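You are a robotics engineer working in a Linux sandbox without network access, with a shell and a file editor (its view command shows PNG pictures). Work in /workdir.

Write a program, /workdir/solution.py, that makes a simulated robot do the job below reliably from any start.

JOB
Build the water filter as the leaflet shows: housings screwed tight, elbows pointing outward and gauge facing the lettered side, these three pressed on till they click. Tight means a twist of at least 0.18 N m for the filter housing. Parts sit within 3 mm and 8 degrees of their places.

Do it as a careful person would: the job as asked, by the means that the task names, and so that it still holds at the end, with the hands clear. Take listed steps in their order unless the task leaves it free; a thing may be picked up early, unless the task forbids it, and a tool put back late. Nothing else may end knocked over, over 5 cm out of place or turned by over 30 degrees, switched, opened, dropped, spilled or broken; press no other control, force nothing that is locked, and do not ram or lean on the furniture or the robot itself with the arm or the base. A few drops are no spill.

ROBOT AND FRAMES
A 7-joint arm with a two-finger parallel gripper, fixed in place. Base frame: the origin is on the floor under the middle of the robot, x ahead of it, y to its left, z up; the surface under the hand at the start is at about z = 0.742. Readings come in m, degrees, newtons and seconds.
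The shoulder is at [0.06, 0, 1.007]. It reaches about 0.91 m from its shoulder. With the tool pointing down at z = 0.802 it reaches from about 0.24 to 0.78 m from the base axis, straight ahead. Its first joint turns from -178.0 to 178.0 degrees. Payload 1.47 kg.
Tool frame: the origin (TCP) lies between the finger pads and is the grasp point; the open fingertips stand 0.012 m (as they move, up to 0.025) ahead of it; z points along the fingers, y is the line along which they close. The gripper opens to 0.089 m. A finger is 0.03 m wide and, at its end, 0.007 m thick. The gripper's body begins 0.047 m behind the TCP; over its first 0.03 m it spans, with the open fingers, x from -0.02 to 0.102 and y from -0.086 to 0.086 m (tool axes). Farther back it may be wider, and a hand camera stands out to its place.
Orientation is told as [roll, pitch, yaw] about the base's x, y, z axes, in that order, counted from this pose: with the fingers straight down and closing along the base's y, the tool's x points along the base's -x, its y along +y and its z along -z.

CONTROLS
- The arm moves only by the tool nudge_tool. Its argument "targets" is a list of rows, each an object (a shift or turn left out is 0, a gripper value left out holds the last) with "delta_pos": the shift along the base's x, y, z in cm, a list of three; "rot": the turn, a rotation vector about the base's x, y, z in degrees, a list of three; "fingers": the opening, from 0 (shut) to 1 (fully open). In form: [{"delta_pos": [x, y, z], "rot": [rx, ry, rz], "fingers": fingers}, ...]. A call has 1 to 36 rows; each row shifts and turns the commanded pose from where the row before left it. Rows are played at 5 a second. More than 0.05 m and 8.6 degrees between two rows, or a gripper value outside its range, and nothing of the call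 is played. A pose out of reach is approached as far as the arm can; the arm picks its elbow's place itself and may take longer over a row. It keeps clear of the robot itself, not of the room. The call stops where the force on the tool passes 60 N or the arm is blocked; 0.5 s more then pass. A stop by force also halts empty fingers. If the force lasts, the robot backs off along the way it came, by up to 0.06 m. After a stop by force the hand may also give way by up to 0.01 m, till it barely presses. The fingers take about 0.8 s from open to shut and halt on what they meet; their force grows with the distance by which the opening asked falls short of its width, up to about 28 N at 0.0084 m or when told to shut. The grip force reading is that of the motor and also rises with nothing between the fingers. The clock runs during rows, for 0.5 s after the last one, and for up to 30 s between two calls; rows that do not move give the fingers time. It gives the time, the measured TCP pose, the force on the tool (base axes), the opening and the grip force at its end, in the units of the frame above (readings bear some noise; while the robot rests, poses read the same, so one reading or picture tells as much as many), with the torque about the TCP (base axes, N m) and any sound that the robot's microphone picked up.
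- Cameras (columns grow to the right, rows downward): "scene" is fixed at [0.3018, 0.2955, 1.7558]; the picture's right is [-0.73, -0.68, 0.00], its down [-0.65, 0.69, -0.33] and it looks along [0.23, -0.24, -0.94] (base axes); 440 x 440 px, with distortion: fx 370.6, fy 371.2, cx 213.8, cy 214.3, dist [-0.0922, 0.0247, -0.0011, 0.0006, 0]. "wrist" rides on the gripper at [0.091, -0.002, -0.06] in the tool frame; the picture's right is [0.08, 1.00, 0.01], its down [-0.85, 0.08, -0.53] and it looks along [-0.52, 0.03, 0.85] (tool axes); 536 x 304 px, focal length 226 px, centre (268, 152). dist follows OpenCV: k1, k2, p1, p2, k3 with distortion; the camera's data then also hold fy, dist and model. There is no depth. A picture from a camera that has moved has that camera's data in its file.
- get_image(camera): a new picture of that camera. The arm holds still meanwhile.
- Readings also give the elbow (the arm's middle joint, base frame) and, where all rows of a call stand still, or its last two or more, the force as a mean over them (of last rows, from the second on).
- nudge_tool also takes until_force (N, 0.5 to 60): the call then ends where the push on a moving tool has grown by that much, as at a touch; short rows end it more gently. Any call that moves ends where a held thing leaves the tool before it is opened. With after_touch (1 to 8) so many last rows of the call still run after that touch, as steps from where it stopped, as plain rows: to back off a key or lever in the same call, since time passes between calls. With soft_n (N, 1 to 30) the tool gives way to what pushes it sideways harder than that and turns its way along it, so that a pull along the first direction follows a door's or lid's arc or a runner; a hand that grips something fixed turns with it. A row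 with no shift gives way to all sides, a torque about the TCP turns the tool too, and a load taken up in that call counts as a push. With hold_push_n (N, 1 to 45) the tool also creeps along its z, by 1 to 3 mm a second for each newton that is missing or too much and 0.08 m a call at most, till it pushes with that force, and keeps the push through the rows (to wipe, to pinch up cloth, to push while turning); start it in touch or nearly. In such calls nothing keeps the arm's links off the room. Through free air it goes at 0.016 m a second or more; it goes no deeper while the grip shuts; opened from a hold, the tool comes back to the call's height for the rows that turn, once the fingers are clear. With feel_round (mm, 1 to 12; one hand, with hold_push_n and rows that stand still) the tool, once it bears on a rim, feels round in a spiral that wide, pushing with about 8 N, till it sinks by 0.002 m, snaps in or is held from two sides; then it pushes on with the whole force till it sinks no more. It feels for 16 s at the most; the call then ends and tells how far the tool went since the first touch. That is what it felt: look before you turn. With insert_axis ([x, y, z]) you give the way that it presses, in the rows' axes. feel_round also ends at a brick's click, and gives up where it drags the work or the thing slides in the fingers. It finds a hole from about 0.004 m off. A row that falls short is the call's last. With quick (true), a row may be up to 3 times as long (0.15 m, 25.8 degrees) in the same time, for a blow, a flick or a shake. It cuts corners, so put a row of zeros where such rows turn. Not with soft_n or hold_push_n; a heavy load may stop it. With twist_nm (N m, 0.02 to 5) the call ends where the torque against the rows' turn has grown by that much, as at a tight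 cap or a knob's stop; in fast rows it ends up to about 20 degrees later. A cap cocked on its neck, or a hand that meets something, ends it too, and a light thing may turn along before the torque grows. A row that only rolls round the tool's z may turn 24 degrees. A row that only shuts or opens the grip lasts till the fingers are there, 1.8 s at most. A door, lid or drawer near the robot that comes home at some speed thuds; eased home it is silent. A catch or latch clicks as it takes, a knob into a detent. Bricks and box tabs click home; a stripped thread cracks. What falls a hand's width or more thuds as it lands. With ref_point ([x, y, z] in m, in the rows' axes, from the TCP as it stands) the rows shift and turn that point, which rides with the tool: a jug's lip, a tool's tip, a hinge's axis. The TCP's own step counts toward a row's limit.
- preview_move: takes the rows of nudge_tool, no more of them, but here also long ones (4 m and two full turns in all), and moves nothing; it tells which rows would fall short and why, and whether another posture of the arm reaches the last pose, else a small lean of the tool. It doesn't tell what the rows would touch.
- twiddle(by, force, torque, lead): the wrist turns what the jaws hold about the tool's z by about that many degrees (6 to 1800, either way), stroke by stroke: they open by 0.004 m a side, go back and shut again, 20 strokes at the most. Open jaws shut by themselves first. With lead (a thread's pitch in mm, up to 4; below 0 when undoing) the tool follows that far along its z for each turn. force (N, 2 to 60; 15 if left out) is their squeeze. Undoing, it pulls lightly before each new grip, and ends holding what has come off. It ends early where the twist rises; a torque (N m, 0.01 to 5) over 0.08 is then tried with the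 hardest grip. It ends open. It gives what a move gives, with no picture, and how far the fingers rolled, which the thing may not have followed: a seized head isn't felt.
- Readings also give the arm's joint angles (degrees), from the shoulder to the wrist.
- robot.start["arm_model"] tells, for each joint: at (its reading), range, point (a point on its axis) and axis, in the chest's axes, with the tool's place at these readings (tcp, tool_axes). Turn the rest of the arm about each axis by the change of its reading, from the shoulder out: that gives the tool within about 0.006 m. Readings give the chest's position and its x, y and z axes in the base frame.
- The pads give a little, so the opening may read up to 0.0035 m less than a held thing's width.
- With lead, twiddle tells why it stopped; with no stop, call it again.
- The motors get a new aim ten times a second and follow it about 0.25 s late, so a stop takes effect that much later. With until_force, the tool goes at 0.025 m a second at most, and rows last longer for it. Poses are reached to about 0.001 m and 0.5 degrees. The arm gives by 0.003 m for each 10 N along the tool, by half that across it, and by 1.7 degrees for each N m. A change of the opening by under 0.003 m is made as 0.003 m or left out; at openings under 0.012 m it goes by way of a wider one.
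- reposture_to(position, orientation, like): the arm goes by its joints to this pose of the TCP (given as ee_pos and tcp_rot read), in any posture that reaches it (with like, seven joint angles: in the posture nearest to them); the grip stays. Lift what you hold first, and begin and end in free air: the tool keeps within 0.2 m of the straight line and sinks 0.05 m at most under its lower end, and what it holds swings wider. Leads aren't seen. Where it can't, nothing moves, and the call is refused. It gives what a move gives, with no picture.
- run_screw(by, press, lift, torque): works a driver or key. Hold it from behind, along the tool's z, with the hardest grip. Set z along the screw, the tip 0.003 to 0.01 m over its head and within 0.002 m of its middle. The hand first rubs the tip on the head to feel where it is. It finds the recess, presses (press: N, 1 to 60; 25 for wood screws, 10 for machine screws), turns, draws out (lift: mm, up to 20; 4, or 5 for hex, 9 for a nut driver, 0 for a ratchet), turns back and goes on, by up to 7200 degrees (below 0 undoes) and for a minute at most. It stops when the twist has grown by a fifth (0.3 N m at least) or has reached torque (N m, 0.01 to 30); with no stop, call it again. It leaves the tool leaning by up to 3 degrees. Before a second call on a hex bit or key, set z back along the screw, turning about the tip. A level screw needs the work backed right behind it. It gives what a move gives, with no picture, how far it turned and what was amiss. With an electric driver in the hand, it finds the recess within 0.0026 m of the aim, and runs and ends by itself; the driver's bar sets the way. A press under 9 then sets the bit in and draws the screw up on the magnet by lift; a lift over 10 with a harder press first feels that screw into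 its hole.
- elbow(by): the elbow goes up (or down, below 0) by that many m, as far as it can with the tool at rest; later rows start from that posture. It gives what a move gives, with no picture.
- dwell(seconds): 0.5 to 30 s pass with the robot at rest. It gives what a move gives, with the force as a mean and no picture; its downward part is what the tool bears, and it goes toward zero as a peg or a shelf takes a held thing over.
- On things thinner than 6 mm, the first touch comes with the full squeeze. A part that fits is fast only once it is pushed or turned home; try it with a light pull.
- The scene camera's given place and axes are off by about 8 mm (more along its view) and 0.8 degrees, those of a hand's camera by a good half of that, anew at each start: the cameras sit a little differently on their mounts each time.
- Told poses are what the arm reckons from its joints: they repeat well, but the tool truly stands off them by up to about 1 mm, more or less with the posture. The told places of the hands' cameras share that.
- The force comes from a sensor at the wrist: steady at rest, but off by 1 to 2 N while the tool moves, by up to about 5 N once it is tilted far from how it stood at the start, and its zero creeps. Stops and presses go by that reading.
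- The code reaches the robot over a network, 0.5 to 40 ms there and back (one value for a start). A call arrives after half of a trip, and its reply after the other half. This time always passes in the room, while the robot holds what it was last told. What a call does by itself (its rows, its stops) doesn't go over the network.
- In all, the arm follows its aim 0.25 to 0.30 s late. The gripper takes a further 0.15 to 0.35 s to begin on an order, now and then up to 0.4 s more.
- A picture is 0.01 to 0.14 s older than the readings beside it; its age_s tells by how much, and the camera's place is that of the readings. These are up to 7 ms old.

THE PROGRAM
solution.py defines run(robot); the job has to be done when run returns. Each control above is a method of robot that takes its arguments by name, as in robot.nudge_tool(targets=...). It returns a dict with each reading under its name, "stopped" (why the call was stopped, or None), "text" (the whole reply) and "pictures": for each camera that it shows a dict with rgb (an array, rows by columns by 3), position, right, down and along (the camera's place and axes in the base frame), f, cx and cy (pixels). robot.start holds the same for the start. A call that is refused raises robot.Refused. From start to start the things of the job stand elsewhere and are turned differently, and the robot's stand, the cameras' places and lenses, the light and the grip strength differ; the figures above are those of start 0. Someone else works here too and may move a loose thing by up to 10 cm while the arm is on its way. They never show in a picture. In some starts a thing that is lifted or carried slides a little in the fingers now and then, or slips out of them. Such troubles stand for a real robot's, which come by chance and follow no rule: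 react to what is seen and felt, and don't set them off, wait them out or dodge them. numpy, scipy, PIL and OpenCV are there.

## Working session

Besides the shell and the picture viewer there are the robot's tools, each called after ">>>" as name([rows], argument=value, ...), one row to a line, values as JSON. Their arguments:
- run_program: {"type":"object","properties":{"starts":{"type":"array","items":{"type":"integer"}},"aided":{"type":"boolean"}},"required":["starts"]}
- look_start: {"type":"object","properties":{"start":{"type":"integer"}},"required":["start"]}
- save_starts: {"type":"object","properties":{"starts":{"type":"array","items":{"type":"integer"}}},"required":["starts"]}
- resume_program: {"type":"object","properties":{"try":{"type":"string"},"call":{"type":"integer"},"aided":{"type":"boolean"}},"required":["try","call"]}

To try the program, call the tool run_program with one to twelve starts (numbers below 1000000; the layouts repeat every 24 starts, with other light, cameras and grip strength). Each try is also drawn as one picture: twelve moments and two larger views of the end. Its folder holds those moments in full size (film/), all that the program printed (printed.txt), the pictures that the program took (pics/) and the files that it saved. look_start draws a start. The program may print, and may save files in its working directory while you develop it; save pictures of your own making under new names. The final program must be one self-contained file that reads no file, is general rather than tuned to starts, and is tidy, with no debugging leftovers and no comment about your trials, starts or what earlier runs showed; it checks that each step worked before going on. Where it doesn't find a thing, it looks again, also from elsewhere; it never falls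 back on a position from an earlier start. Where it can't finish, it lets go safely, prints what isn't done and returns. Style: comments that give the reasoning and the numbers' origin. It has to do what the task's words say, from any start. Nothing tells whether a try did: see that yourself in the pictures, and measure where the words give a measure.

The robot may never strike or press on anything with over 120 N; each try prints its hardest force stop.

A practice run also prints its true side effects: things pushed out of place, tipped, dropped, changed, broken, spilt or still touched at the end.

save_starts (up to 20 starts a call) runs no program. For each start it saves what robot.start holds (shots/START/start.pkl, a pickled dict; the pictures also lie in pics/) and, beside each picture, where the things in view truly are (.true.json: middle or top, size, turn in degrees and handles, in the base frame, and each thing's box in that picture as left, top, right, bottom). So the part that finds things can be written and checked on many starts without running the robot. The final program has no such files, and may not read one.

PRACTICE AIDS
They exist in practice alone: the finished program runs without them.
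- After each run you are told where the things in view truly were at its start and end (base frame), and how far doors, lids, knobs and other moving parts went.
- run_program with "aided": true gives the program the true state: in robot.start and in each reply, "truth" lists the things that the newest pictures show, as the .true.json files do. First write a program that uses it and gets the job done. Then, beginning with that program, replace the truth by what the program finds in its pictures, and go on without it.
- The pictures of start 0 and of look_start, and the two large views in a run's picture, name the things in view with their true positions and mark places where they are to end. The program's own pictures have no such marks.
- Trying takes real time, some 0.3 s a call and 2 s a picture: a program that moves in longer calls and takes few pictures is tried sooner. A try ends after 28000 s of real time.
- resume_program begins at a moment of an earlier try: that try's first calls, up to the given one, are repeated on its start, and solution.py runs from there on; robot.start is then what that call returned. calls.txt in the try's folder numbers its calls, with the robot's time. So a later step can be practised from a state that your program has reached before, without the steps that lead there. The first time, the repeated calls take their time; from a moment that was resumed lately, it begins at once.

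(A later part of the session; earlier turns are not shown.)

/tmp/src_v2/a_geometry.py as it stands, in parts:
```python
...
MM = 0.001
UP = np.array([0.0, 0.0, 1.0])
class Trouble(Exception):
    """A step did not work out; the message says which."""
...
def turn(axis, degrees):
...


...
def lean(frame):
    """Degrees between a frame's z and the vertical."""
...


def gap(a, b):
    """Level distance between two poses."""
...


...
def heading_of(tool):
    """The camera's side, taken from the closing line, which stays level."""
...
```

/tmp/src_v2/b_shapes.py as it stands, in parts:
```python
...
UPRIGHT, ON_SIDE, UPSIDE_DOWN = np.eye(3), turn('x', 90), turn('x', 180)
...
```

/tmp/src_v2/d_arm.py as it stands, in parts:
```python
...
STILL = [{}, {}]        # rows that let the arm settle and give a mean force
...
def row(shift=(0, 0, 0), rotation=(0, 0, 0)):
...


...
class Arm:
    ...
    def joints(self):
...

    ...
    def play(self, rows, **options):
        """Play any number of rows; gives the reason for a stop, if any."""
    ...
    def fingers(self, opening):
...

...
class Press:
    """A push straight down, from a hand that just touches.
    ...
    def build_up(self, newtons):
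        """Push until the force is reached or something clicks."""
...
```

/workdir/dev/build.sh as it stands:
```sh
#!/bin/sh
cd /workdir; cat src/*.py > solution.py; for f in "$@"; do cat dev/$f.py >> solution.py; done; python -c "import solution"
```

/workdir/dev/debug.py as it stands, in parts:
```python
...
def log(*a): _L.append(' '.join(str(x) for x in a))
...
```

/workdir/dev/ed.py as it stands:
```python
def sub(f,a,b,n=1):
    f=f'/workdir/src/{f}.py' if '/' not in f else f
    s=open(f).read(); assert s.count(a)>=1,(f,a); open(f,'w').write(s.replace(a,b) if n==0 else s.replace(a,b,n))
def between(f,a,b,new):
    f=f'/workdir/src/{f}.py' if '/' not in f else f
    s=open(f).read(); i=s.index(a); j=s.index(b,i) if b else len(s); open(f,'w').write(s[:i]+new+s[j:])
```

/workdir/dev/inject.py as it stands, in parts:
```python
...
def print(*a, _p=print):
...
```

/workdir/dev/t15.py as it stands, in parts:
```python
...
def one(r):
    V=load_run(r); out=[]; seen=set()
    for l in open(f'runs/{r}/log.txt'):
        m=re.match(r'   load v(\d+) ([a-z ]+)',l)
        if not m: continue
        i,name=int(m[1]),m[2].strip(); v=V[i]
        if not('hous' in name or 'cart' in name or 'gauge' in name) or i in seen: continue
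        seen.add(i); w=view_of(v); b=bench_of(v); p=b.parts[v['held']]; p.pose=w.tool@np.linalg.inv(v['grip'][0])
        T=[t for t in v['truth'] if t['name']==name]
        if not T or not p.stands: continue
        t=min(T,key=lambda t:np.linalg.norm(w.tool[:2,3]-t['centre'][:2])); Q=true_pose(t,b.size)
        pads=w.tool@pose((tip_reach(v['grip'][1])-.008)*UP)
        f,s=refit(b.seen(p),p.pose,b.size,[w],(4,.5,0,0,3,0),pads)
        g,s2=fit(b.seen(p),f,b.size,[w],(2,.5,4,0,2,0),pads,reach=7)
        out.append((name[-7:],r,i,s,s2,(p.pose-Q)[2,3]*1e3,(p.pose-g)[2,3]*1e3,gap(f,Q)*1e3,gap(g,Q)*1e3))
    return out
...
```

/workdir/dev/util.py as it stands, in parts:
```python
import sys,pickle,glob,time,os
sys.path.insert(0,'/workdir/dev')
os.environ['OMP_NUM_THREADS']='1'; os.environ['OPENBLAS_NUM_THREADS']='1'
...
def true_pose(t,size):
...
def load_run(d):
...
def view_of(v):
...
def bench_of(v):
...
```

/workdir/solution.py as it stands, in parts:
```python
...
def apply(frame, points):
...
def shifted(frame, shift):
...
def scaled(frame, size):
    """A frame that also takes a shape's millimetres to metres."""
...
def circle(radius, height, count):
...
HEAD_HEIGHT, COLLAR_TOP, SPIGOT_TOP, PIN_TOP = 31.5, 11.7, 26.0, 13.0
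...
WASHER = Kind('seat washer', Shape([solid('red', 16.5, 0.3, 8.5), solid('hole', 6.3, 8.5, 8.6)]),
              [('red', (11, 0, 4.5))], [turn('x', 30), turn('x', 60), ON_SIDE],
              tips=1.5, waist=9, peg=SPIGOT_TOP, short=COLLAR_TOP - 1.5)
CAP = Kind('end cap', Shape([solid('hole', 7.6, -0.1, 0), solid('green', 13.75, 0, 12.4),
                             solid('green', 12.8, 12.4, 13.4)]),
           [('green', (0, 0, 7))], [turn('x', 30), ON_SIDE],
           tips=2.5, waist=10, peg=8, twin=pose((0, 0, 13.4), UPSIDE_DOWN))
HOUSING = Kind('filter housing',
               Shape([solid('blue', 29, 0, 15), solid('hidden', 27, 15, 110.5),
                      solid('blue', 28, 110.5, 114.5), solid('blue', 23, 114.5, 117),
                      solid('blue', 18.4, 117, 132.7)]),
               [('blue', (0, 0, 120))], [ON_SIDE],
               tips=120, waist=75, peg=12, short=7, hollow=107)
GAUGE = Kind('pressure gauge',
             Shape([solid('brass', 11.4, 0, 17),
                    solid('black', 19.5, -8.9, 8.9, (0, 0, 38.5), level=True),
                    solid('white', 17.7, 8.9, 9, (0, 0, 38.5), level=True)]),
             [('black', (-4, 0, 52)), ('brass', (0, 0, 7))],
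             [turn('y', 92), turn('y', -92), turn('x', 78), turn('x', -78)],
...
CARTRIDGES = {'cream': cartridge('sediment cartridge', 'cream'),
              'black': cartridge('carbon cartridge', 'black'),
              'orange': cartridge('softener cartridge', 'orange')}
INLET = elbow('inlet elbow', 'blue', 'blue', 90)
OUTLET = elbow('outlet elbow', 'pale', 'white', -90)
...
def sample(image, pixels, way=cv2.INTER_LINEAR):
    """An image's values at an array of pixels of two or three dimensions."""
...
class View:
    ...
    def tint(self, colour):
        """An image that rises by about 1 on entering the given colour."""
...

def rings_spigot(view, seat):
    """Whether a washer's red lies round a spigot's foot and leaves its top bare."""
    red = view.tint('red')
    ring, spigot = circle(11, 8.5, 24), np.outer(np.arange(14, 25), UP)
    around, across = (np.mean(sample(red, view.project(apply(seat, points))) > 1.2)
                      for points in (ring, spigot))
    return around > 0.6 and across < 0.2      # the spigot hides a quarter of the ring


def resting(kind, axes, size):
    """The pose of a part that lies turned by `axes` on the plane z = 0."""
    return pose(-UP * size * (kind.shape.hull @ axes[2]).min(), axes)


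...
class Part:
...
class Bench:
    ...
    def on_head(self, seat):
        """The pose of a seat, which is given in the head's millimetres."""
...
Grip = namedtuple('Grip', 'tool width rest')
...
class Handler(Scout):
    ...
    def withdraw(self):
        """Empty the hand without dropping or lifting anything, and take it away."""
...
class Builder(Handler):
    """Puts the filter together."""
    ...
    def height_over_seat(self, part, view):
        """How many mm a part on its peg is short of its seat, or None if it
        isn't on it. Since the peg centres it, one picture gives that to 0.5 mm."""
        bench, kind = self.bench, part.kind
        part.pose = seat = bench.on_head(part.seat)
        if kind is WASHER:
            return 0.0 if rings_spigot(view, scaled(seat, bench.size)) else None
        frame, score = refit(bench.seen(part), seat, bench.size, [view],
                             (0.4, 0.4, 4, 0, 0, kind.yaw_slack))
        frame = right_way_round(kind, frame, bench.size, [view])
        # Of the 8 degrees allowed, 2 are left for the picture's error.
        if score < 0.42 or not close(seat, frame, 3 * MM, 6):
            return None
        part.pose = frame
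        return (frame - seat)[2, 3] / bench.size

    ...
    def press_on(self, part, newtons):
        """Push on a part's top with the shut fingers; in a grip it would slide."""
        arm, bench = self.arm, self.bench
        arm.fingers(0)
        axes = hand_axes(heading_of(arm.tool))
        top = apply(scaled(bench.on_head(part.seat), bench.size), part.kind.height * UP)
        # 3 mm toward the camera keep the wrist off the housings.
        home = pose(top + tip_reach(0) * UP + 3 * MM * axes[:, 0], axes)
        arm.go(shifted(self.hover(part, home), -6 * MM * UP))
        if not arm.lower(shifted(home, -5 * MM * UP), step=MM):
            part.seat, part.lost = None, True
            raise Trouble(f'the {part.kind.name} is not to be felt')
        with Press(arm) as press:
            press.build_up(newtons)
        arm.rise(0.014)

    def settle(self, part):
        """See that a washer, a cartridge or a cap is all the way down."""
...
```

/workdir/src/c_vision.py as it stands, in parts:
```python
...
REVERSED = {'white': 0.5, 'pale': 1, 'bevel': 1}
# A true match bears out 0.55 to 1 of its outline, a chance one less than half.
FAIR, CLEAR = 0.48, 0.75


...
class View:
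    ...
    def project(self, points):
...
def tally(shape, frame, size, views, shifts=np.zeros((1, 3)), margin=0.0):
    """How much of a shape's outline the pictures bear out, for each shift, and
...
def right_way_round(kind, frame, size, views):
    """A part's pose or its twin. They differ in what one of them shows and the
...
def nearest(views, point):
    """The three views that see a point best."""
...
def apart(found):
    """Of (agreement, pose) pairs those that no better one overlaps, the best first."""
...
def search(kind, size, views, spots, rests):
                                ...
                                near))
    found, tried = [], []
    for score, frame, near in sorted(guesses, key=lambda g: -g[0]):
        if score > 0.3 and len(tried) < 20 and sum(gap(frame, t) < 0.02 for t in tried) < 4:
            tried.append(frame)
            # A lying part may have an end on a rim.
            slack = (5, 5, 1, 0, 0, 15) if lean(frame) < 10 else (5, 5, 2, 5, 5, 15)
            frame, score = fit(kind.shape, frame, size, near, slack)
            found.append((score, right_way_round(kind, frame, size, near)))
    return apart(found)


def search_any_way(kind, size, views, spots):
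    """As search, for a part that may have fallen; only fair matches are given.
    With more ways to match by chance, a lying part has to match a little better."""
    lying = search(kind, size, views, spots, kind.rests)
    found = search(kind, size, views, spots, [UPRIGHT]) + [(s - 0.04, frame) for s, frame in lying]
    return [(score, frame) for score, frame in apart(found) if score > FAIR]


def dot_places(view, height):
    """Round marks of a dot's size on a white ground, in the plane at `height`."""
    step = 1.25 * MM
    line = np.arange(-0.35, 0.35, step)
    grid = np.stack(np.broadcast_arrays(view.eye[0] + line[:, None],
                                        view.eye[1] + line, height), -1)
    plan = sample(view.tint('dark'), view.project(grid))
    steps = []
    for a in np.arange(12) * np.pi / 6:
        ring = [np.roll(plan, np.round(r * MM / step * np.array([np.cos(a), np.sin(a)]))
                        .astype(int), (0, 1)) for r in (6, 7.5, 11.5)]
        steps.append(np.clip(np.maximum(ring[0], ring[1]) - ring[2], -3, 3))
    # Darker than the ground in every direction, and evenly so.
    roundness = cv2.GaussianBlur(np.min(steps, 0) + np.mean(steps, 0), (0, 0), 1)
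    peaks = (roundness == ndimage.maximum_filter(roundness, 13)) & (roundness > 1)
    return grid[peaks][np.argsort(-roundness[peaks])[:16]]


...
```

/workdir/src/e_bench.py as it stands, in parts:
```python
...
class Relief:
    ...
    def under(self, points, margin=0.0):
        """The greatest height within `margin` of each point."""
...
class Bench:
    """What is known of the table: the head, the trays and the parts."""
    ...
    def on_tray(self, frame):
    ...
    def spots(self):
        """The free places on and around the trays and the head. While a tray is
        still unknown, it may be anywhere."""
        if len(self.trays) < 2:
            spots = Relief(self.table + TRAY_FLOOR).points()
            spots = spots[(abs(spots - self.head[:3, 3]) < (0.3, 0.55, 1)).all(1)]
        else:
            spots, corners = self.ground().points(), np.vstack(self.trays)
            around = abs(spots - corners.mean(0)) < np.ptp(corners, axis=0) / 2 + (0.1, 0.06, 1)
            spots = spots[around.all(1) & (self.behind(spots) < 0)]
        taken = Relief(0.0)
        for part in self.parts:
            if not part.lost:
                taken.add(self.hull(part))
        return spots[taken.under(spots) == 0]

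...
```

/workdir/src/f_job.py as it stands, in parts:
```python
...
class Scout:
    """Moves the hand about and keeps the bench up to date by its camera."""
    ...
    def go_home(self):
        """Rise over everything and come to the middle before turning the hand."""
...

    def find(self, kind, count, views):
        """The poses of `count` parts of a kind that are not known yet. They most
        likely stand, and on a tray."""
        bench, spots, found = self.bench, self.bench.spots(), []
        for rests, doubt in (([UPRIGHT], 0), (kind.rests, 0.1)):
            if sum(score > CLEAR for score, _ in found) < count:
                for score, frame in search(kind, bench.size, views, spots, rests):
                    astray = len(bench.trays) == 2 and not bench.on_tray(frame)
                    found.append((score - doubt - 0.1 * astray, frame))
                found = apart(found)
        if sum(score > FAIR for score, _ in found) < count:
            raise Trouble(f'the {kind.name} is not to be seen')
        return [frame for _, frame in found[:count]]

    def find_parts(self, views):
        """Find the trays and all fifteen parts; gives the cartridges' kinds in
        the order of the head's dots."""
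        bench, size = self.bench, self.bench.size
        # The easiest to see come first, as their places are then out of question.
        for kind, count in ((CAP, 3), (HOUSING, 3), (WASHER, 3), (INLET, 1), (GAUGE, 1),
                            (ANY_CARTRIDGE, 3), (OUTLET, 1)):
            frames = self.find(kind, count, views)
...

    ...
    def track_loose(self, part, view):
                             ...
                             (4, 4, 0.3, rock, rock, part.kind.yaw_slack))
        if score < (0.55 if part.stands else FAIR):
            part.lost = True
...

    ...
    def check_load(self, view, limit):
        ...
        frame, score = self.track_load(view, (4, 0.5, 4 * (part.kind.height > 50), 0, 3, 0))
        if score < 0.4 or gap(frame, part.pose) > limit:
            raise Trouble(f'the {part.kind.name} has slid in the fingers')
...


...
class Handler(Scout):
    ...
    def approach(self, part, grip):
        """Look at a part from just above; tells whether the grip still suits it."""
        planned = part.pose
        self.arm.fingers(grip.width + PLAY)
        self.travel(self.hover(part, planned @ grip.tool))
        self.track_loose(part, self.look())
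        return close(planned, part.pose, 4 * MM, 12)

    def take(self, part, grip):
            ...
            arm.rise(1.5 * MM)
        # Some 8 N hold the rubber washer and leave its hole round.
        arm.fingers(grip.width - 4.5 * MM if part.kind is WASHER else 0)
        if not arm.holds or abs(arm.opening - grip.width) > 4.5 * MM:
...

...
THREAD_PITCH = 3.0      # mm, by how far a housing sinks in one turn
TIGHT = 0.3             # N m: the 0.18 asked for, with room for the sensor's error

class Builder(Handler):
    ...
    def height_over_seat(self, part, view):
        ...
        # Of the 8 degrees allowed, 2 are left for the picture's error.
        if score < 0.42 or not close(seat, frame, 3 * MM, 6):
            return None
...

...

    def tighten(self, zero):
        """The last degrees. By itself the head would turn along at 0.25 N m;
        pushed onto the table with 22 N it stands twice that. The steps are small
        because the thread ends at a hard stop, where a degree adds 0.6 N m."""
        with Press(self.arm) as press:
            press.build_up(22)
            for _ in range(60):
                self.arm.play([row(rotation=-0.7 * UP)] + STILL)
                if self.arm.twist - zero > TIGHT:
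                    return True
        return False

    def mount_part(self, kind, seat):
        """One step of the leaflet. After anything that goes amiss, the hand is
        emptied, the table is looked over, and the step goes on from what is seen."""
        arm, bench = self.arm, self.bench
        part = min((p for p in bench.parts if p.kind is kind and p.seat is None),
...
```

```bash
cd /workdir && for k in "pressure gauge" "outlet elbow" "cartridge" ; do grep -h -m1 "found $k \[\[" runs/022*/log.txt runs/019*/log.txt | sed 's/ cpu.*//; s/found [a-z ]*//; s/0\././g' | tr -d ' ' | tr '\n' ' '; echo; echo; done; python dev/t13.py "pressure gauge" 022_start30
```

```text
[[.73],[.51,.48,.38,.38,.38]] [[.79]] [[.83,.33]] [[.83,.38,.2]] [[.78,.48,.34,.3,.28]] [[.9]] [[.96,.75,.32,.0]] [[.87,.31,.3,.26]] [[.92]] [[.75,.29]] [[.88,.29]] [[.91]] [[.79]] [[.74,.33,.32,.29],[.53,.45,.42,.4,.39]] [[.88,.51,.31,.31]] [[.95]] [[.72,.48,.26,.25],[.66,.54,.52,.42,.39]] [[.92,.33,.32,.28]] [[.83,.77,.44,.43,.39]] [[.78,.36,.31]] 

[[.9,.68,.65,.62,.57]] [[.91,.69,.66,.62,.62]] [[.9,.66,.61,.58,.58]] [[.91,.65,.65,.63,.53]] [[.96,.75,.69,.68,.66]] [[.91,.66,.62,.6,.59]] [[.9,.64,.64,.64,.63]] [[.94,.65,.61,.59,.54]] [[.91,.64,.62,.62,.57]] [[.9,.71,.64,.63,.61]] [[.95,.64,.64,.64,.63]] [[.93,.67,.66,.66,.62]] [[.89,.72,.62,.61,.56]] [[.92,.71,.67,.66,.63]] [[.94,.66,.64,.63,.6]] [[.93,.7,.64,.63,.63]] [[.94,.65,.61,.59,.56]] [[.9,.62,.61,.59,.55]] [[.91,.66,.63,.63,.63]] [[.9,.68,.66,.63,.6]] 

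[[.98,.94,.87,.53,.48]] [[.98,.97,.87,.8,.56]] [[.96,.94,.83,.45,.42]] [[.97,.89,.86,.77,.65]] [[.98,.95,.74,.57,.49],[.77,.75,.72,.71,.69]] [[.97,.97,.77,.63,.46]] [[.98,.89,.85,.57,.45]] [[.97,.92,.88,.81,.61]] [[.98,.9,.89,.48,.47]] [[.98,.88,.84,.46,.46]] [[.99,.94,.73,.55,.55],[.7,.69,.68,.63,.62]] [[.99,.92,.83,.56,.48]] [[.98,.89,.86,.47,.47]] [[.98,.88,.85,.58,.52]] [[.98,.95,.72,.52,.52],[.73,.67,.65,.65,.59]] [[.99,.89,.8,.48,.45]] [[.98,.92,.78,.48,.45]] [[.97,.96,.77,.57,.48]] [[.97,.93,.86,.63,.56]] [[.99,.87,.84,.51,.51]] 
```

View /workdir/tmp/m.png

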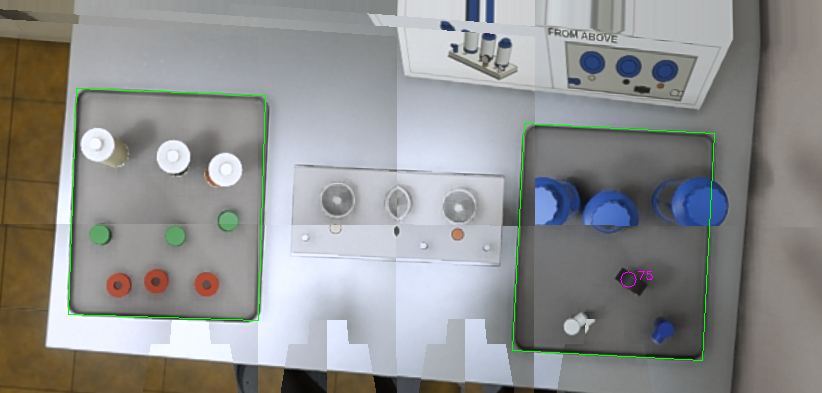

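```bash
cd /workdir && cat > dev/t17.py <<'E'
# replay the survey's find_parts offline; print weak true matches and strong false ones
from util import *
from multiprocessing import Pool
_s=search
def one(r):
    global search
    V=load_run(r); f=next(i for i,v in enumerate(V) if v['head'] is not None); v=V[f+8]; W=[view_of(x) for x in V[f:f+8]]
    T={}
    for x in V[:f+9]:
        for t in x['truth']: T[t['name'],round(t['centre'][0],2),round(t['centre'][1],2)]=t
    s=Scout.__new__(Scout); s.bench=b=Bench(V[f]['head'],v['size']); out=[]
    def search(kind,size,views,spots,rests):
        R=_s(kind,size,views,spots,rests)
        for sc,F in R:
            true=any(kind.name in k[0] and gap(true_pose(t,size),F)<.012 for k,t in T.items()) and lean(F)<15
            n=tally(kind.shape,F,size,nearest(views,F[:3,3]))[1]
            out.append((kind.name,true,sc,n,b.on_tray(F),r[-2:],(F[:2,3]*1e3).round().tolist(),round(lean(F))))
        return R
    s.find_parts(W)
    bad=[p.kind.name for p in b.parts if not any(k[0]==p.kind.name and gap(true_pose(t,b.size),p.pose)<.006 for k,t in T.items())]
    if bad: print('WRONG',r,bad)
    return out
R=sum(Pool(2).map(one,sys.argv[1:],1),[])
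for k in sorted({x[0] for x in R}):
    t=[x for x in R if x[0]==k and x[1]]; print(k,'true min %.2f count min %.0f'%(min(x[2] for x in t),min(x[3] for x in t)))
    for on in (0,1): print('   on' if on else '   off',*['%.2f n%.0f %s %s L%d;'%(x[2],x[3],x[5],x[6],x[7]) for x in sorted((x for x in R if x[0]==k and not x[1] and x[4]==on),key=lambda x:-x[2])[:3]])
E
time python dev/t17.py $(ls runs | grep ^022) 019_start10 019_start1 019_start6
```

```text
real	5m41.276s
user	11m2.831s
sys	0m1.633s
```

```bash
cd /workdir && grep -m1 "found pressure gauge" runs/022_start30/log.txt; sed -i 's/^    global search/    import util/; s/^    s.find_parts(W)/    util.search=search; s.find_parts(W)/; s/print(.WRONG.,r,bad)/print("WRONG",r,bad,flush=True)/' dev/t17.py && python dev/t17.py $(ls runs | grep ^022) 019_start10 019_start1 019_start6
```

```text
   found pressure gauge [[0.96, 0.75, 0.32, 0.0]] cpu 23 [[196.0, -82.0, 737.0, 0]]
WRONG 022_start30 ['pressure gauge']
cartridge true min 0.72 count min 226
   off 0.81 n29 31 [192.0, 73.0] L0; 0.80 n24 25 [310.0, -235.0] L0; 0.77 n63 28 [244.0, -216.0] L91;
   on 0.64 n188 10 [386.0, -330.0] L90; 0.63 n359 34 [385.0, -329.0] L91; 0.62 n255 28 [308.0, -393.0] L88;
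end cap true min 0.96 count min 114
   off
   on
filter housing true min 0.69 count min 319
   off 0.45 n398 31 [262.0, -205.0] L94; 0.37 n353 31 [254.0, -173.0] L91; 0.35 n352 31 [253.0, -145.0] L92;
   on
inlet elbow true min 0.96 count min 174
   off
   on 0.46 n209 27 [558.0, -181.0] L0; 0.43 n213 t1 [646.0, -70.0] L0; 0.42 n229 25 [645.0, -71.0] L0;
outlet elbow true min 0.90 count min 151
   off 0.75 n47 28 [208.0, -281.0] L0; 0.69 n237 28 [531.0, -8.0] L0; 0.68 n197 24 [371.0, 290.0] L0;
   on 0.71 n184 33 [369.0, 241.0] L0; 0.71 n201 t1 [370.0, 328.0] L0; 0.69 n177 25 [371.0, 325.0] L0;
pressure gauge true min 0.73 count min 242
   off 0.96 n149 30 [196.0, -82.0] L0; 0.83 n70 t6 [194.0, -85.0] L0; 0.52 n77 t1 [270.0, 119.0] L92;
   on 0.51 n454 24 [428.0, -276.0] L62; 0.48 n473 24 [484.0, -247.0] L60; 0.38 n322 24 [453.0, -235.0] L92;
seat washer true min 0.99 count min 167
   off 0.34 n56 t1 [249.0, 109.0] L0; 0.28 n180 29 [189.0, 65.0] L0;
   on 0.47 n246 34 [723.0, 334.0] L0; 0.42 n243 25 [610.0, 340.0] L0; 0.41 n243 35 [592.0, 226.0] L0;
```

```bash
cd /workdir && dev/calls 022_start28 66 77 200; dev/calls 022_start28 136 147 200; grep -h "grip heading" runs/022_start28/log.txt | head -4; grep -h "load v.* seat washer" runs/022*/log.txt | sed 's/.*tilt //; s/\/.*//' | sort -n | uniq -c | tr '\n' ';'; sed -n '/^> mount_part/,$p' runs/022_start32/log.txt | grep -m12 "until_force': 10\|load v\|head v" | cut -c1-170
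```

```text
66 3  [.4056 .1843 .7933] [.0 -.1 -11.4] F [.11 .12 .2] T [-.02 .0 .01] w .0468 .1 -37.3
68 3  [.4056 .1843 .7934] [.0 -.1 -11.4] F [.12 .09 .31] T [-.04 .01 .01] w .0468 .0 -37.3
69 7 until_force: 3.5 [.4055 .1839 .7737] [.0 -.1 -11.4] F [.1 .1 .1] T [-.01 .01 .0] w .0468 .1 -34.0
70 3  [.4055 .1839 .774] [.0 -.1 -11.4] F [-.33 .21 .66] T [-.03 .0 .01] w .0319 9.3 -34.0
72 19  [.5386 -.0959 .8525] [.0 .0 -179.6] F [-.12 -.16 -.02] T [-.02 -.01 .0] w .0319 9.5 -8.3
73 3  [.5379 -.0952 .842] [.0 .0 -179.6] F [.03 .08 -.23] T [-.02 .0 .01] w .0319 9.5 -7.9
75 3  [.5372 -.0952 .8333] [.0 .0 -179.6] F [-.04 .13 -.01] T [-.02 -.01 .0] w .0319 9.7 -7.7
76 24 until_force: 10 [.5379 -.0948 .8187] [.0 .1 -179.6] F [.3 .2 .9] T [.01 -.02 .0] w .0335 14.0 -7.1 ["stopped in row 19: the force on the tool changed by as much as was asked; the commanded pose 
136 3  [.5359 -.0101 .8424] [.1 .0 -179.3] F [.02 -.01 -.18] T [.01 -.02 .0] w .0316 8.9 2.8
138 3  [.5366 -.0102 .8336] [.1 .0 -179.8] F [.16 -.01 -.24] T [-.01 .05 .01] w .0316 8.8 3.8
139 24 until_force: 10 [.538 -.0096 .8192] [.0 .1 -179.8] F [1.8 1.8 .0] T [.0 -.07 .01] w .0329 11.1 4.5 ["stopped in row 19: the force on the tool changed by as much as was asked; the commanded pose
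141 3  [.537 -.0104 .8193] [.0 .1 -179.8] F [.54 .62 -.17] T [-.01 .0 .01] w .0428 .1 4.4
142 4  [.537 -.0104 .8323] [.0 .1 -179.8] F [-.01 .0 -.12] T [-.04 .01 .0] w .0428 .0 3.6
143 5  [.5361 -.0109 .8507] [.0 .1 -179.8] F [.12 -.01 -.06] T [.02 .07 .01] w .0428 .1 2.6
144 3  [.536 -.0108 .8322] [.0 .0 -179.3] F [-.01 -.05 -.21] T [-.02 .02 .01] w .0428 .1 3.0
146 3  [.536 -.0108 .8322] [.0 .0 -179.3] F [-.02 .03 .04] T [.01 -.01 .01] w .0508 .1 3.0
147 17  [.5733 .2784 .8887] [-.2 .0 -111.2] F [.18 .22 .05] T [.01 .04 .01] w .0508 .0 -27.7
   grip heading 20 tilt 0 w 32.7 tips [-0.   0.   1.5]
   grip heading 70 tilt 0 w 32.7 tips [ 0.  -0.   1.5]
   grip heading 10 tilt 0 w 32.7 tips [ 0.  -0.   1.5]
   grip heading 30 tilt 0 w 32.8 tips [0.  0.  1.5]
      1   !! check_load v25 call 77 score 0.71 the seat washer has slid in the fingers;     93 0;      6 1;      1 2;      2 6;      1 7;      3 8;      1 10;      1 11;      1 16;      2 22;      2 28;   load v18 seat washer 1.00 slid [-0.5 -0.7 -0. ]  ERR [ 0.3 -0.  -0.2  0. ] tilt 0/0.1
   load v19 seat washer 0.86 slid [ 0.4  0.  -0. ]  ERR [-1.1 -0.4 -0.4  0. ] tilt 0/0.3
   head v19 0.92 moved [ 0.1 -0.  -0. ]  ERR [-0.4  0.3  0.3  0.3] tilt 0/0.0
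    # 57 t140.2 nud 23 {'until_force': 10} [0.5846, -0.0633, 0.8119] [-0.2, 0.2, 163.6] F [0.1, -0.1, -0.2] T [0.01, 0.03, 0.0] w 0.0316 16.1 q3,7 12.8 14.4 ["stopped in 
   load v20 seat washer 0.82 slid [-0.9  0.1  0.1]  ERR [-0.5  0.6  1.9  0. ] tilt 8/0.3
   head v20 0.93 moved [-0.3  0.1 -0. ]  ERR [-0.7  0.4  0.3  0.3] tilt 0/0.0
    # 62 t147.5 nud 23 {'until_force': 10} [0.5853, -0.0635, 0.812] [0.2, -0.2, 163.1] F [0.0, 0.1, 0.3] T [0.0, 0.04, 0.0] w 0.032 16.1 q3,7 12.3 15.2 ["stopped in row 1
   load v21 seat washer 0.82 slid [-0.4  0.1  0.2]  ERR [-0.4  0.2  3.   0. ] tilt 8/0.3
   head v21 0.93 moved [ 0.  0. -0.]  ERR [-0.7  0.5  0.3  0.3] tilt 0/0.0
    # 67 t156.3 nud 23 {'until_force': 10} [0.5831, -0.0635, 0.8014] [-0.1, 0.1, 163.2] F [-1.2, -0.1, 6.7] T [-0.06, 0.05, 0.01] w 0.032 16.8 q3,7 12.0 15.0 
   load v22 seat washer 0.90 slid [-0.1 -0.1  0.1]  ERR [-1.1  0.1  2.1  0. ] tilt 8/0.1
   head v23 0.95 moved [ 0.   0.2 -0.1]  ERR [-0.6  0.6  0.3  0.2] tilt 0/0.0
```

```bash
cd /workdir
cat > dev/t18.py <<'E'
# true lateral error of each first insertion (mm; x toward the camera)
from util import *
import re
from collections import defaultdict
S=defaultdict(list)
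for r in sys.argv[1:]:
    V=load_run(r)
    for t in open(f'runs/{r}/log.txt').read().split('\n  put_on ')[1:]:
        t=t.split('\n> ')[0]; name=t[:t.index(' (')]
        k=t.find("{'until_force': 10}"); m=re.search(r'   seat v(\d+)',t)
        if k<0 or not m: continue
        a=V[int(re.findall(r'load v(\d+)',t[:k])[-1])]; b=V[int(m[1])]
        p=np.array(eval(re.findall(r'nud \d+  (\[.*?\])',t[:k])[-1])); q=np.array(eval(re.search(r'\} (\[.*?\])',t[k:])[1]))
        c=[min((x for x in v['truth'] if x['name']==name),key=lambda x:np.linalg.norm(p[:2]-x['centre'][:2]),default=None) for v in (a,b)]
        if None in c: continue
        e=(np.array(c[0]['centre'])+p-a['tool'][:3,3]-c[1]['centre'])@turn('z',heading_of(a['tool']))*1e3
        tilt=re.search(r'load v.*tilt (\d+)',t[k:]); n=t.count("{'until_force': 10}")
        S[name.split()[-1]].append(e[:2])
        if n>1 or (tilt and int(tilt[1])>4): print(r[-2:],name,e[:2],'tries',n,'tilt',tilt and tilt[1],'drift',((q-p)@turn('z',heading_of(a['tool']))*1e3)[:2],'size %.2f'%(a['size']*1e3))
for k,v in S.items(): v=np.array(v); print(k,len(v),'mean',v.mean(0),'sd',v.std(0),'max',abs(v).max(0))
E
python dev/t18.py $(ls runs | grep "^022\|^019")
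```

```text
t0 seat washer [1.3  0.53] tries 1 tilt 5 drift [-0.6  -0.09] size 0.94
10 inlet elbow [-2.12  0.84] tries 2 tilt 0 drift [-0.01  0.1 ] size 0.95
t4 filter housing [ 3.4  -0.88] tries 2 tilt 1 drift [1.8  0.21] size 1.00
t9 outlet elbow [-1.14 -1.06] tries 2 tilt 0 drift [-0.71 -0.17] size 1.05
24 seat washer [ 1.36 -0.61] tries 1 tilt 11 drift [-0.73 -0.66] size 0.94
24 seat washer [-1.36  0.61] tries 1 tilt 22 drift [0.73 0.03] size 0.94
24 seat washer [ 0.66 -0.73] tries 1 tilt 16 drift [-0.63  0.32] size 0.94
27 seat washer [1.2 0.2] tries 1 tilt 7 drift [-0.1 -0.3] size 0.97
27 seat washer [0.6  0.41] tries 1 tilt 10 drift [-0.   0.1] size 0.97
27 seat washer [0.3 0.1] tries 1 tilt 6 drift [0.2 0.2] size 0.97
27 inlet elbow [-0.3  0.4] tries 2 tilt 0 drift [-0.3 -0.2] size 0.97
28 seat washer [ 0.49 -0.7 ] tries 1 tilt 6 drift [-0.5  0. ] size 1.00
28 seat washer [ 0.3 -0.2] tries 1 tilt 28 drift [0.9  0.59] size 1.00
28 seat washer [-1.3  -0.08] tries 1 tilt 28 drift [1.41 0.58] size 1.00
28 inlet elbow [-2.59  0.93] tries 2 tilt 0 drift [-0.7  -0.09] size 1.00
32 seat washer [2.53 1.68] tries 3 tilt 8 drift [ 0.18 -0.26] size 0.95
35 inlet elbow [-0.65  0.8 ] tries 2 tilt 0 drift [ 0.02 -0.1 ] size 0.99
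washer 60 mean [-0.05 -0.04] sd [0.76 0.54] max [2.53 1.68]
cartridge 60 mean [0.16 0.  ] sd [0.62 0.61] max [2.   1.67]
cap 60 mean [-0.32 -0.17] sd [0.72 0.52] max [2.22 1.31]
housing 60 mean [ 0.22 -0.05] sd [0.93 0.75] max [3.4 2.1]
elbow 39 mean [-0.13  0.09] sd [0.95 0.57] max [2.59 1.12]
gauge 19 mean [-0.17  0.07] sd [0.74 0.55] max [1.6  1.24]
```

```bash
cd /workdir && cat > /tmp/e4.py <<'E'
import sys; sys.path.insert(0,'/workdir/dev')
from ed import *
between('f_job','    def find(self, kind, count, views):','    def find_parts(self','''    def find(self, kind, count, views):
        """The poses of `count` parts of a kind that are not known yet. They most
        likely stand, and on a tray; elsewhere there is much that may look like them."""
        bench, spots, found = self.bench, self.bench.spots(), []
        for rests, doubt in (([UPRIGHT], 0), (kind.rests, 0.1)):
            if sum(rank > CLEAR for rank, _ in found) < count:
                for score, frame in search(kind, bench.size, views, spots, rests):
                    astray = len(bench.trays) == 2 and not bench.on_tray(frame)
                    found.append((score - doubt - 0.3 * astray, frame))
                found = apart(found)
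        if len(found) < count:
            raise Trouble(f'the {kind.name} is not to be seen')
        return [frame for _, frame in found[:count]]

''')
sub('c_vision','''            found.append((score, right_way_round(kind, frame, size, near)))''','''            if score > FAIR:
                found.append((score, right_way_round(kind, frame, size, near)))''')
between('c_vision','def search_any_way','def dot_places','''def search_any_way(kind, size, views, spots):
    """As search, for a part that may have fallen. With more ways to match by
    chance, a lying part has to match a little better."""
    lying = [(score - 0.04, frame) for score, frame in search(kind, size, views, spots, kind.rests)]
    return apart(search(kind, size, views, spots, [UPRIGHT]) + lying)


''')
sub('c_vision','''# A true match bears out 0.55 to 1 of its outline, a chance one less than half.
FAIR, CLEAR = 0.48, 0.75
''','''# A true match bears out 0.55 to 1 of its outline, a chance one mostly less than
# half. Where a part is expected, even a weak match will do.
WEAK, FAIR, CLEAR = 0.42, 0.5, 0.7
''')
sub('f_job',"if score < (0.55 if part.stands else FAIR):","if score < WEAK:")
sub('f_job',"if score < 0.4 or gap","if score < WEAK or gap")
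sub('f_job',"if score < 0.42 or not close","if score < WEAK or not close")
sub('e_bench','''        return spots[taken.under(spots) == 0]''','''        # Nearer than the arm's least reach there is only the robot itself.
        return spots[(taken.under(spots) == 0) & (spots[:, 0] > 0.24)]''')
sub('f_job','''        planned = part.pose
        self.arm.fingers''','''        planned = part.pose
        if abs(self.arm.joints[2]) > 60:    # the upper arm has wound itself up
            self.go_home()
        self.arm.fingers''')
between('f_job','    def tighten(self','    def mount_part(','''    def tighten(self, zero):
        """The last 30 degrees, in which the seal takes 0.15 to 0.3 N m; tells whether
        the twist was enough. By itself the head would turn along at 0.25 N m; pushed
        onto the table with 22 N it stands twice that. The steps are small because
        the thread ends at a hard stop, where a degree adds 0.6 N m."""
        twists = []
        with Press(self.arm) as press:
            press.build_up(22)
            for _ in range(60):
                self.arm.play([row(rotation=-0.7 * UP)] + STILL)
                twists.append(self.arm.twist - zero)
                if twists[-1] > np.clip(min(twists[-4:]) + 0.08, 0.3, 0.42):
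                    break
        return max(twists) > TIGHT

''')
sub('f_job',"TIGHT = 0.3             # N m","TIGHT = 0.22            # N m")
sub('f_job',"""        # Some 8 N hold the rubber washer and leave its hole round.
        arm.fingers(grip.width - 4.5 * MM""","""        # Some 5 N hold the rubber washer and leave its hole nearly round.
        arm.fingers(grip.width - 2.5 * MM""")
E
python /tmp/e4.py && python dev/lint.py; cat > dev/washers.py <<'E'


_leaflet = leaflet
def leaflet(c): return _leaflet(c)[:3]
E
dev/build.sh debug washers; python - <<'E'
import sys; sys.path.insert(0,'dev')
from util import *
ims=[]
for s in range(24,36):
    V=load_run(f'022_start{s}'); f=next(i for i,v in enumerate(V) if v['head'] is not None); v=V[f+5]; w=view_of(v); t=V[f+8]['trays'][1]
    c=w.project(np.array([t[:,0].max()+.09,t[:,1].mean()+.07,.84])).astype(int); im=np.pad(np.array(Image.open(v['file']).convert('RGB')),((200,200),(200,200),(0,0)))
    ims.append(im[c[1]+140:c[1]+270,c[0]+60:c[0]+340][::-1,::-1])
Image.fromarray(np.vstack([np.hstack(ims[i:i+4]) for i in (0,4,8)])).save('tmp/m.png')
E
```

```text
Traceback (most recent call last):
  File "<stdin>", line 8, in <module>
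ValueError: all the input array dimensions except for the concatenation axis must match exactly, but along dimension 1, the array at index 0 has size 1120 and the array at index 2 has size 1117
```

View /workdir/tmp/m.png

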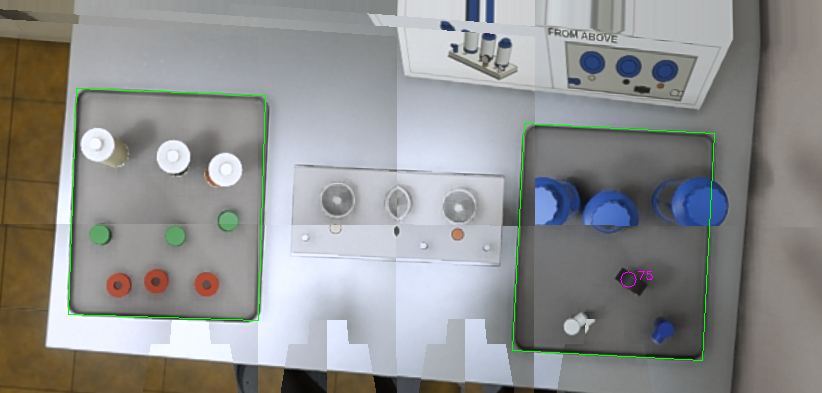

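>>> run_program(starts=[24,28], aided=true)

```text
start 24: the program ran to its end; ended at 217 s after 105 calls; force stops 0; side effects: none; picture: runs/023_start24/film.png
truly, at the start (base frame, m): filter head middle [0.55, 0.042, 0.769], turned -108.0 degrees; seat washer middle [0.449, 0.433, 0.75], turned -41.0 degrees; end cap middle [0.549, 0.438, 0.752], turned 29.0 degrees; sediment cartridge middle [0.598, 0.399, 0.79], turned -73.0 degrees; seat washer middle [0.435, 0.383, 0.75], turned 31.0 degrees; end cap middle [0.513, 0.329, 0.752], turned 12.0 degrees; carbon cartridge middle [0.584, 0.261, 0.79], turned -106.0 degrees; seat washer middle [0.416, 0.289, 0.75], turned -171.0 degrees; end cap middle [0.485, 0.269, 0.752], turned 19.0 degrees; softener cartridge middle [0.603, 0.318, 0.79], turned 103.0 degrees; outlet elbow middle [0.382, -0.31, 0.762], turned -136.0 degrees; filter housing middle [0.553, -0.195, 0.809], turned 63.0 degrees; filter housing middle [0.57, -0.268, 0.809], turned 112.0 degrees; filter housing middle [0.538, -0.35, 0.809], turned 125.0 degrees; parts tray middle [0.546, 0.347, 0.749], turned -106.0 degrees
truly, at the end (base frame, m): filter head middle [0.55, 0.042, 0.769], turned -108.0 degrees; seat washer middle [0.591, 0.113, 0.776], turned -50.0 degrees; end cap middle [0.549, 0.438, 0.752], turned 29.0 degrees; sediment cartridge middle [0.598, 0.399, 0.79], turned -73.0 degrees; seat washer middle [0.566, 0.037, 0.776], turned 33.0 degrees; end cap middle [0.513, 0.329, 0.752], turned 12.0 degrees; carbon cartridge middle [0.584, 0.261, 0.79], turned -106.0 degrees; seat washer middle [0.541, -0.039, 0.776], turned 111.0 degrees; end cap middle [0.485, 0.269, 0.752], turned 19.0 degrees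; softener cartridge middle [0.603, 0.318, 0.79], turned 103.0 degrees; inlet elbow middle [0.408, -0.203, 0.762], turned -170.0 degrees; outlet elbow middle [0.382, -0.31, 0.762], turned -136.0 degrees; filter housing middle [0.553, -0.195, 0.809], turned 63.0 degrees; pressure gauge middle [0.457, -0.261, 0.773], turned -153.0 degrees; filter housing middle [0.57, -0.268, 0.809], turned 112.0 degrees; filter housing middle [0.538, -0.35, 0.809], turned 125.0 degrees
The filter is built.

start 28: the program ran to its end; ended at 212 s after 105 calls; force stops 0; side effects: none; picture: runs/023_start28/film.png
truly, at the start (base frame, m): filter head middle [0.52, -0.095, 0.773], turned -90.0 degrees; seat washer middle [0.393, 0.251, 0.753], turned -158.0 degrees; end cap middle [0.457, 0.281, 0.755], turned -107.0 degrees; sediment cartridge middle [0.549, 0.115, 0.795], turned -56.0 degrees; seat washer middle [0.406, 0.185, 0.753], turned 14.0 degrees; end cap middle [0.479, 0.186, 0.755], turned 29.0 degrees; carbon cartridge middle [0.579, 0.195, 0.795], turned -54.0 degrees; seat washer middle [0.383, 0.13, 0.753], turned 1.0 degrees; end cap middle [0.48, 0.126, 0.755], turned -95.0 degrees; softener cartridge middle [0.574, 0.279, 0.795], turned -6.0 degrees; inlet elbow middle [0.354, -0.306, 0.765], turned 11.0 degrees; outlet elbow middle [0.329, -0.47, 0.765], turned 0.0 degrees; filter housing middle [0.539, -0.344, 0.815], turned -86.0 degrees; pressure gauge middle [0.418, -0.419, 0.778], turned -141.0 degrees; filter housing middle [0.493, -0.421, 0.815], turned 69.0 degrees; filter housing middle [0.521, -0.501, 0.815], turned 130.0 degrees
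truly, at the end (base frame, m): filter head middle [0.52, -0.095, 0.773], turned -90.0 degrees; seat washer middle [0.537, -0.01, 0.78], turned 180.0 degrees; end cap middle [0.457, 0.281, 0.755], turned -107.0 degrees; sediment cartridge middle [0.549, 0.115, 0.795], turned -56.0 degrees; seat washer middle [0.539, -0.095, 0.799], turned -58.0 degrees; end cap middle [0.479, 0.186, 0.755], turned 29.0 degrees; carbon cartridge middle [0.579, 0.195, 0.795], turned -54.0 degrees; seat washer middle [0.538, -0.18, 0.78], turned -18.0 degrees; end cap middle [0.48, 0.126, 0.755], turned -95.0 degrees; softener cartridge middle [0.574, 0.279, 0.795], turned -6.0 degrees; inlet elbow middle [0.354, -0.306, 0.765], turned 11.0 degrees; outlet elbow middle [0.329, -0.47, 0.765], turned 0.0 degrees; filter housing middle [0.539, -0.344, 0.815], turned -86.0 degrees; pressure gauge middle [0.418, -0.419, 0.778], turned -141.0 degrees; filter housing middle [0.493, -0.421, 0.815], turned 69.0 degrees; filter housing middle [0.521, -0.501, 0.815], turned 130.0 degrees
The filter is built.
```

```bash
cd /workdir && for s in 24 28; do sed -n '/^> mount_part/,$p' runs/023_start$s/log.txt | grep "until_force': 10\|load v\|seat v" | sed 's/\["stop.*//; s/seat washer//' | awk 'NR%5!=1' | cut -c1-150; done; dev/cr 023_start28:24,25,26,21 023_start24:21,26 >/dev/null
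```

```text
   load v19  0.87 slid [ 0.1 -0.  -0.2]  ERR [-0.5  0.   0.1  0. ] tilt 0/0.3
    # 57 t138.7 nud 23 {'until_force': 10} [0.548, -0.0419, 0.8074] [-0.1, 0.0, 161.7] F [-0.1, 0.1, 1.4] T [0.0, 0.06, 0.01] w 0.0315 8.4 q3,7 -8.0 1
   load v20  0.89 slid [ 1.7 -0.5  0.5]  ERR [-0.1 -0.4 -0.8  0. ] tilt 0/0.1
   seat v21  0.96 height 0.0  ERR [-0.1 -0.6 -0.5  0. ] tilt 0/0.0
   load v24  0.86 slid [-0.1  0.  -0. ]  ERR [ 0.2  0.  -0.8  0. ] tilt 0/0.1
    # 76 t169.3 nud 23 {'until_force': 10} [0.5664, 0.0371, 0.8075] [0.0, 0.0, 161.9] F [-2.4, -0.5, 7.2] T [0.11, 0.16, 0.02] w 0.0315 8.3 q3,7 -4.2 
   load v25  1.00 slid [ 1.2 -0.4  0.1]  ERR [ 0.1  0.2 -0.8  0. ] tilt 0/0.0
   seat v26  0.97 height 0.0  ERR [-0.2 -0.2 -0.5  0. ] tilt 0/0.0
   load v29  0.88 slid [ 0.2  0.3 -0.2]  ERR [ 0.   0.3 -0.5  0. ] tilt 0/0.1
    # 95 t200.3 nud 23 {'until_force': 10} [0.5973, 0.1107, 0.8074] [0.0, 0.0, 162.1] F [-2.7, -0.5, 8.0] T [-0.14, 0.27, -0.05] w 0.0308 6.8 q3,7 -1.
   load v30  1.00 slid [ 0.1 -0.2 -0. ]  ERR [-0.  -0.1 -0.5  0. ] tilt 0/0.0
   seat v31  0.98 height 0.0  ERR [-0.4  0.2 -0.5  0. ] tilt 0/0.0
   load v19  0.87 slid [ 0.5 -0.  -0. ]  ERR [ 0.3 -0.7  0.2  0. ] tilt 0/0.3
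    # 57 t138.3 nud 24 {'until_force': 10} [0.5392, -0.1794, 0.8124] [0.0, -0.1, -179.5] F [-2.7, 0.5, 6.1] T [0.15, 0.0, 0.04] w 0.0335 6.9 q3,7 12.8
   load v20  0.99 slid [0.9 0.1 0. ]  ERR [ 0.1  0.2 -0.2  0. ] tilt 0/0.1
   seat v21  0.94 height 0.0  ERR [0.2 0.1 0.1 0. ] tilt 0/0.0
   load v24  0.88 slid [ 0.4 -0.2 -0. ]  ERR [-1.2 -0.2 -0.1  0. ] tilt 0/0.2
    # 76 t167.9 nud 24 {'until_force': 10} [0.5383, -0.0948, 0.8186] [0.0, 0.1, -179.8] F [0.7, 0.2, 0.3] T [0.0, 0.0, 0.01] w 0.0335 8.2 q3,7 19.2 -5
   load v25  0.78 slid [-3.4  0.2  0.2]  ERR [-0.8 -0.2  5.9  0. ] tilt 21/0.1
   seat v26  0.93 height 0.0  ERR [ -1.1  -0.1 -10.9   0. ] tilt 21/0.0
   load v29  0.86 slid [-0.1  0.2 -0. ]  ERR [-0.2 -0.  -1.1  0. ] tilt 0/0.1
    # 95 t197.5 nud 24 {'until_force': 10} [0.5377, -0.0102, 0.8124] [0.0, 0.0, -179.5] F [-3.3, 0.0, 7.1] T [0.14, 0.08, 0.02] w 0.0319 5.1 q3,7 23.7
   load v30  1.00 slid [-0.6  0.1  0.1]  ERR [ 0.  -0.4  0.4  0. ] tilt 4/0.0
   seat v31  0.92 height 0.0  ERR [ 0.3 -0.2  0.1  0. ] tilt 0/0.0
```

View /workdir/tmp/m.png

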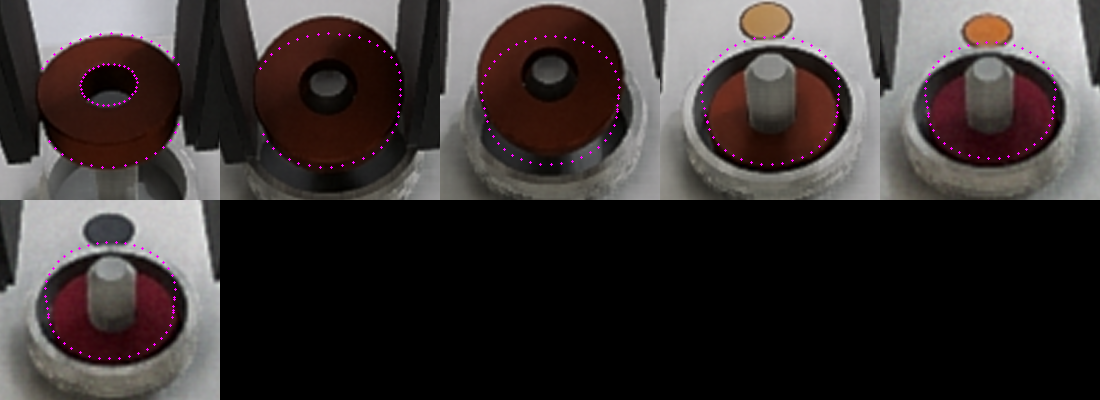

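```bash
cd /workdir && cat > /tmp/e5.py <<'E'
import sys; sys.path.insert(0,'/workdir/dev')
from ed import *
between('c_vision','def rings_spigot','def resting','''def washer_height(view, seat):
    """How many mm a washer is over its seat, or None if it isn't round the spigot.
    It slides all the way down unless it hangs cocked on the spigot's tip, and
    from there it covers a part of the collar's rim."""
    ring, rim = (np.mean(sample(view.tint('red'), view.project(apply(seat, points))) > 1.2)
                 for points in (circle(11, 8.5, 36), circle(22, COLLAR_TOP, 36)))
    if rim > 0.08:
        return SPIGOT_TOP - 10 if ring > 0.3 else None
    return 0.0 if ring > 0.6 else None      # the spigot hides a quarter of the ring


''')
sub('f_job','''            return 0.0 if rings_spigot(view, scaled(seat, bench.size)) else None
''','''            height = washer_height(view, scaled(seat, bench.size))
            part.pose = shifted(seat, (height or 0) * bench.size * UP)
            return height
''')
sub('f_job','''        """Push on a part's top with the shut fingers; in a grip it would slide."""
        arm, bench = self.arm, self.bench
        arm.fingers(0)''','''        """Push on a part's top with the fingertips; in a grip it would slide."""
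        arm, bench = self.arm, self.bench
        arm.fingers(0.018 if part.kind is WASHER else 0)    # astride the spigot, or shut''')
E
python /tmp/e5.py && python dev/lint.py; cat > dev/mkresume.py <<'E'
# mkresume.py RUN VIEW [nsteps] : appends to solution.py a start-up from the state at that view; prints the call to resume at
from util import *
import base64
V=load_run(sys.argv[1]); v=V[int(sys.argv[2])]; n=int(sys.argv[3]) if len(sys.argv)>3 else 15
L=open(f'/workdir/runs/{sys.argv[1]}/log.txt').read().split('\n')
done=sum(l.startswith('> mount_part') and int(l.split()[-1][:-1])<v['n'] for l in L)-1
S={k:v[k] for k in ('mount','head','size','trays','parts','lost','held','grip')}
open('/workdir/solution.py','a').write(f'''

import base64
_R = pickle.loads(base64.b64decode({base64.b64encode(pickle.dumps(S))!r}))
def _survey(self):
    self.mount = _R['mount']; b = self.bench = Bench(_R['head'], _R['size']); b.trays = _R['trays']
    K = {{k.name: k for k in [WASHER, CAP, HOUSING, GAUGE, INLET, OUTLET, *CARTRIDGES.values()]}}
    b.parts = [Part(K[n], P, s, lost=l) for (n, P, s), l in zip(_R['parts'], _R['lost'])]
    kind, seat = _leaflet(CARTRIDGES.values())[{done}]
    if _R['held'] is not None: self.held, self.grip, self.arm.asked = b.parts[_R['held']], Grip(*_R['grip']), 0; self.origin = self.held.pose; self.withdraw()
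    for p in b.parts:
        if p.kind is kind and p.seat is not None and np.allclose(p.seat, seat): self.settle(p); _R['skip'] = 1
    return CARTRIDGES.values()
Builder.survey = _survey; _leaflet = leaflet
def leaflet(c): return _leaflet(c)[{done} + _R.get('skip', 0):{done + n}]
''')
print('call',v['n'])
E
dev/build.sh debug; python dev/mkresume.py 023_start28 26 1
python - <<'E'
import sys,re; sys.path.insert(0,'dev')
from util import *
R=[]
for d in sorted(glob.glob('runs/02[23]*')+glob.glob('runs/019*')):
    r=d[5:]; V=load_run(r)
    for m in re.findall(r'   seat v(\d+) seat washer',open(d+'/log.txt').read()):
        v=V[int(m)]; w=view_of(v); b=bench_of(v); p=min((p for p in b.parts if p.kind is WASHER and p.seat is not None),key=lambda p:gap(p.pose,w.tool)); seat=scaled(b.on_head(p.seat),b.size)
        R.append([np.mean(sample(w.tint('red'), w.project(apply(seat, points))) > 1.2) for points in (circle(11, 8.5, 36), circle(22, COLLAR_TOP, 36))])
R=np.array(R); print(np.sort(R[:,0])[:6],np.sort(R[:,1])[-6:],R[R[:,1].argmax()])
ims=[]
for s in range(24,36):
    V=load_run(f'022_start{s}'); f=next(i for i,v in enumerate(V) if v['head'] is not None); v=V[f+5]
    ims.append(np.array(Image.open(v['file']).convert('RGB'))[::-1,::-1][:120,100:480])
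Image.fromarray(np.vstack([np.hstack(ims[i:i+3]) for i in (0,3,6,9)])).save('tmp/m.png')
E
```

```text
call 82
[0.78 0.81 0.81 0.81 0.81 0.81] [0.31 0.31 0.31 0.31 0.33 0.33] [0.86 0.33]
```

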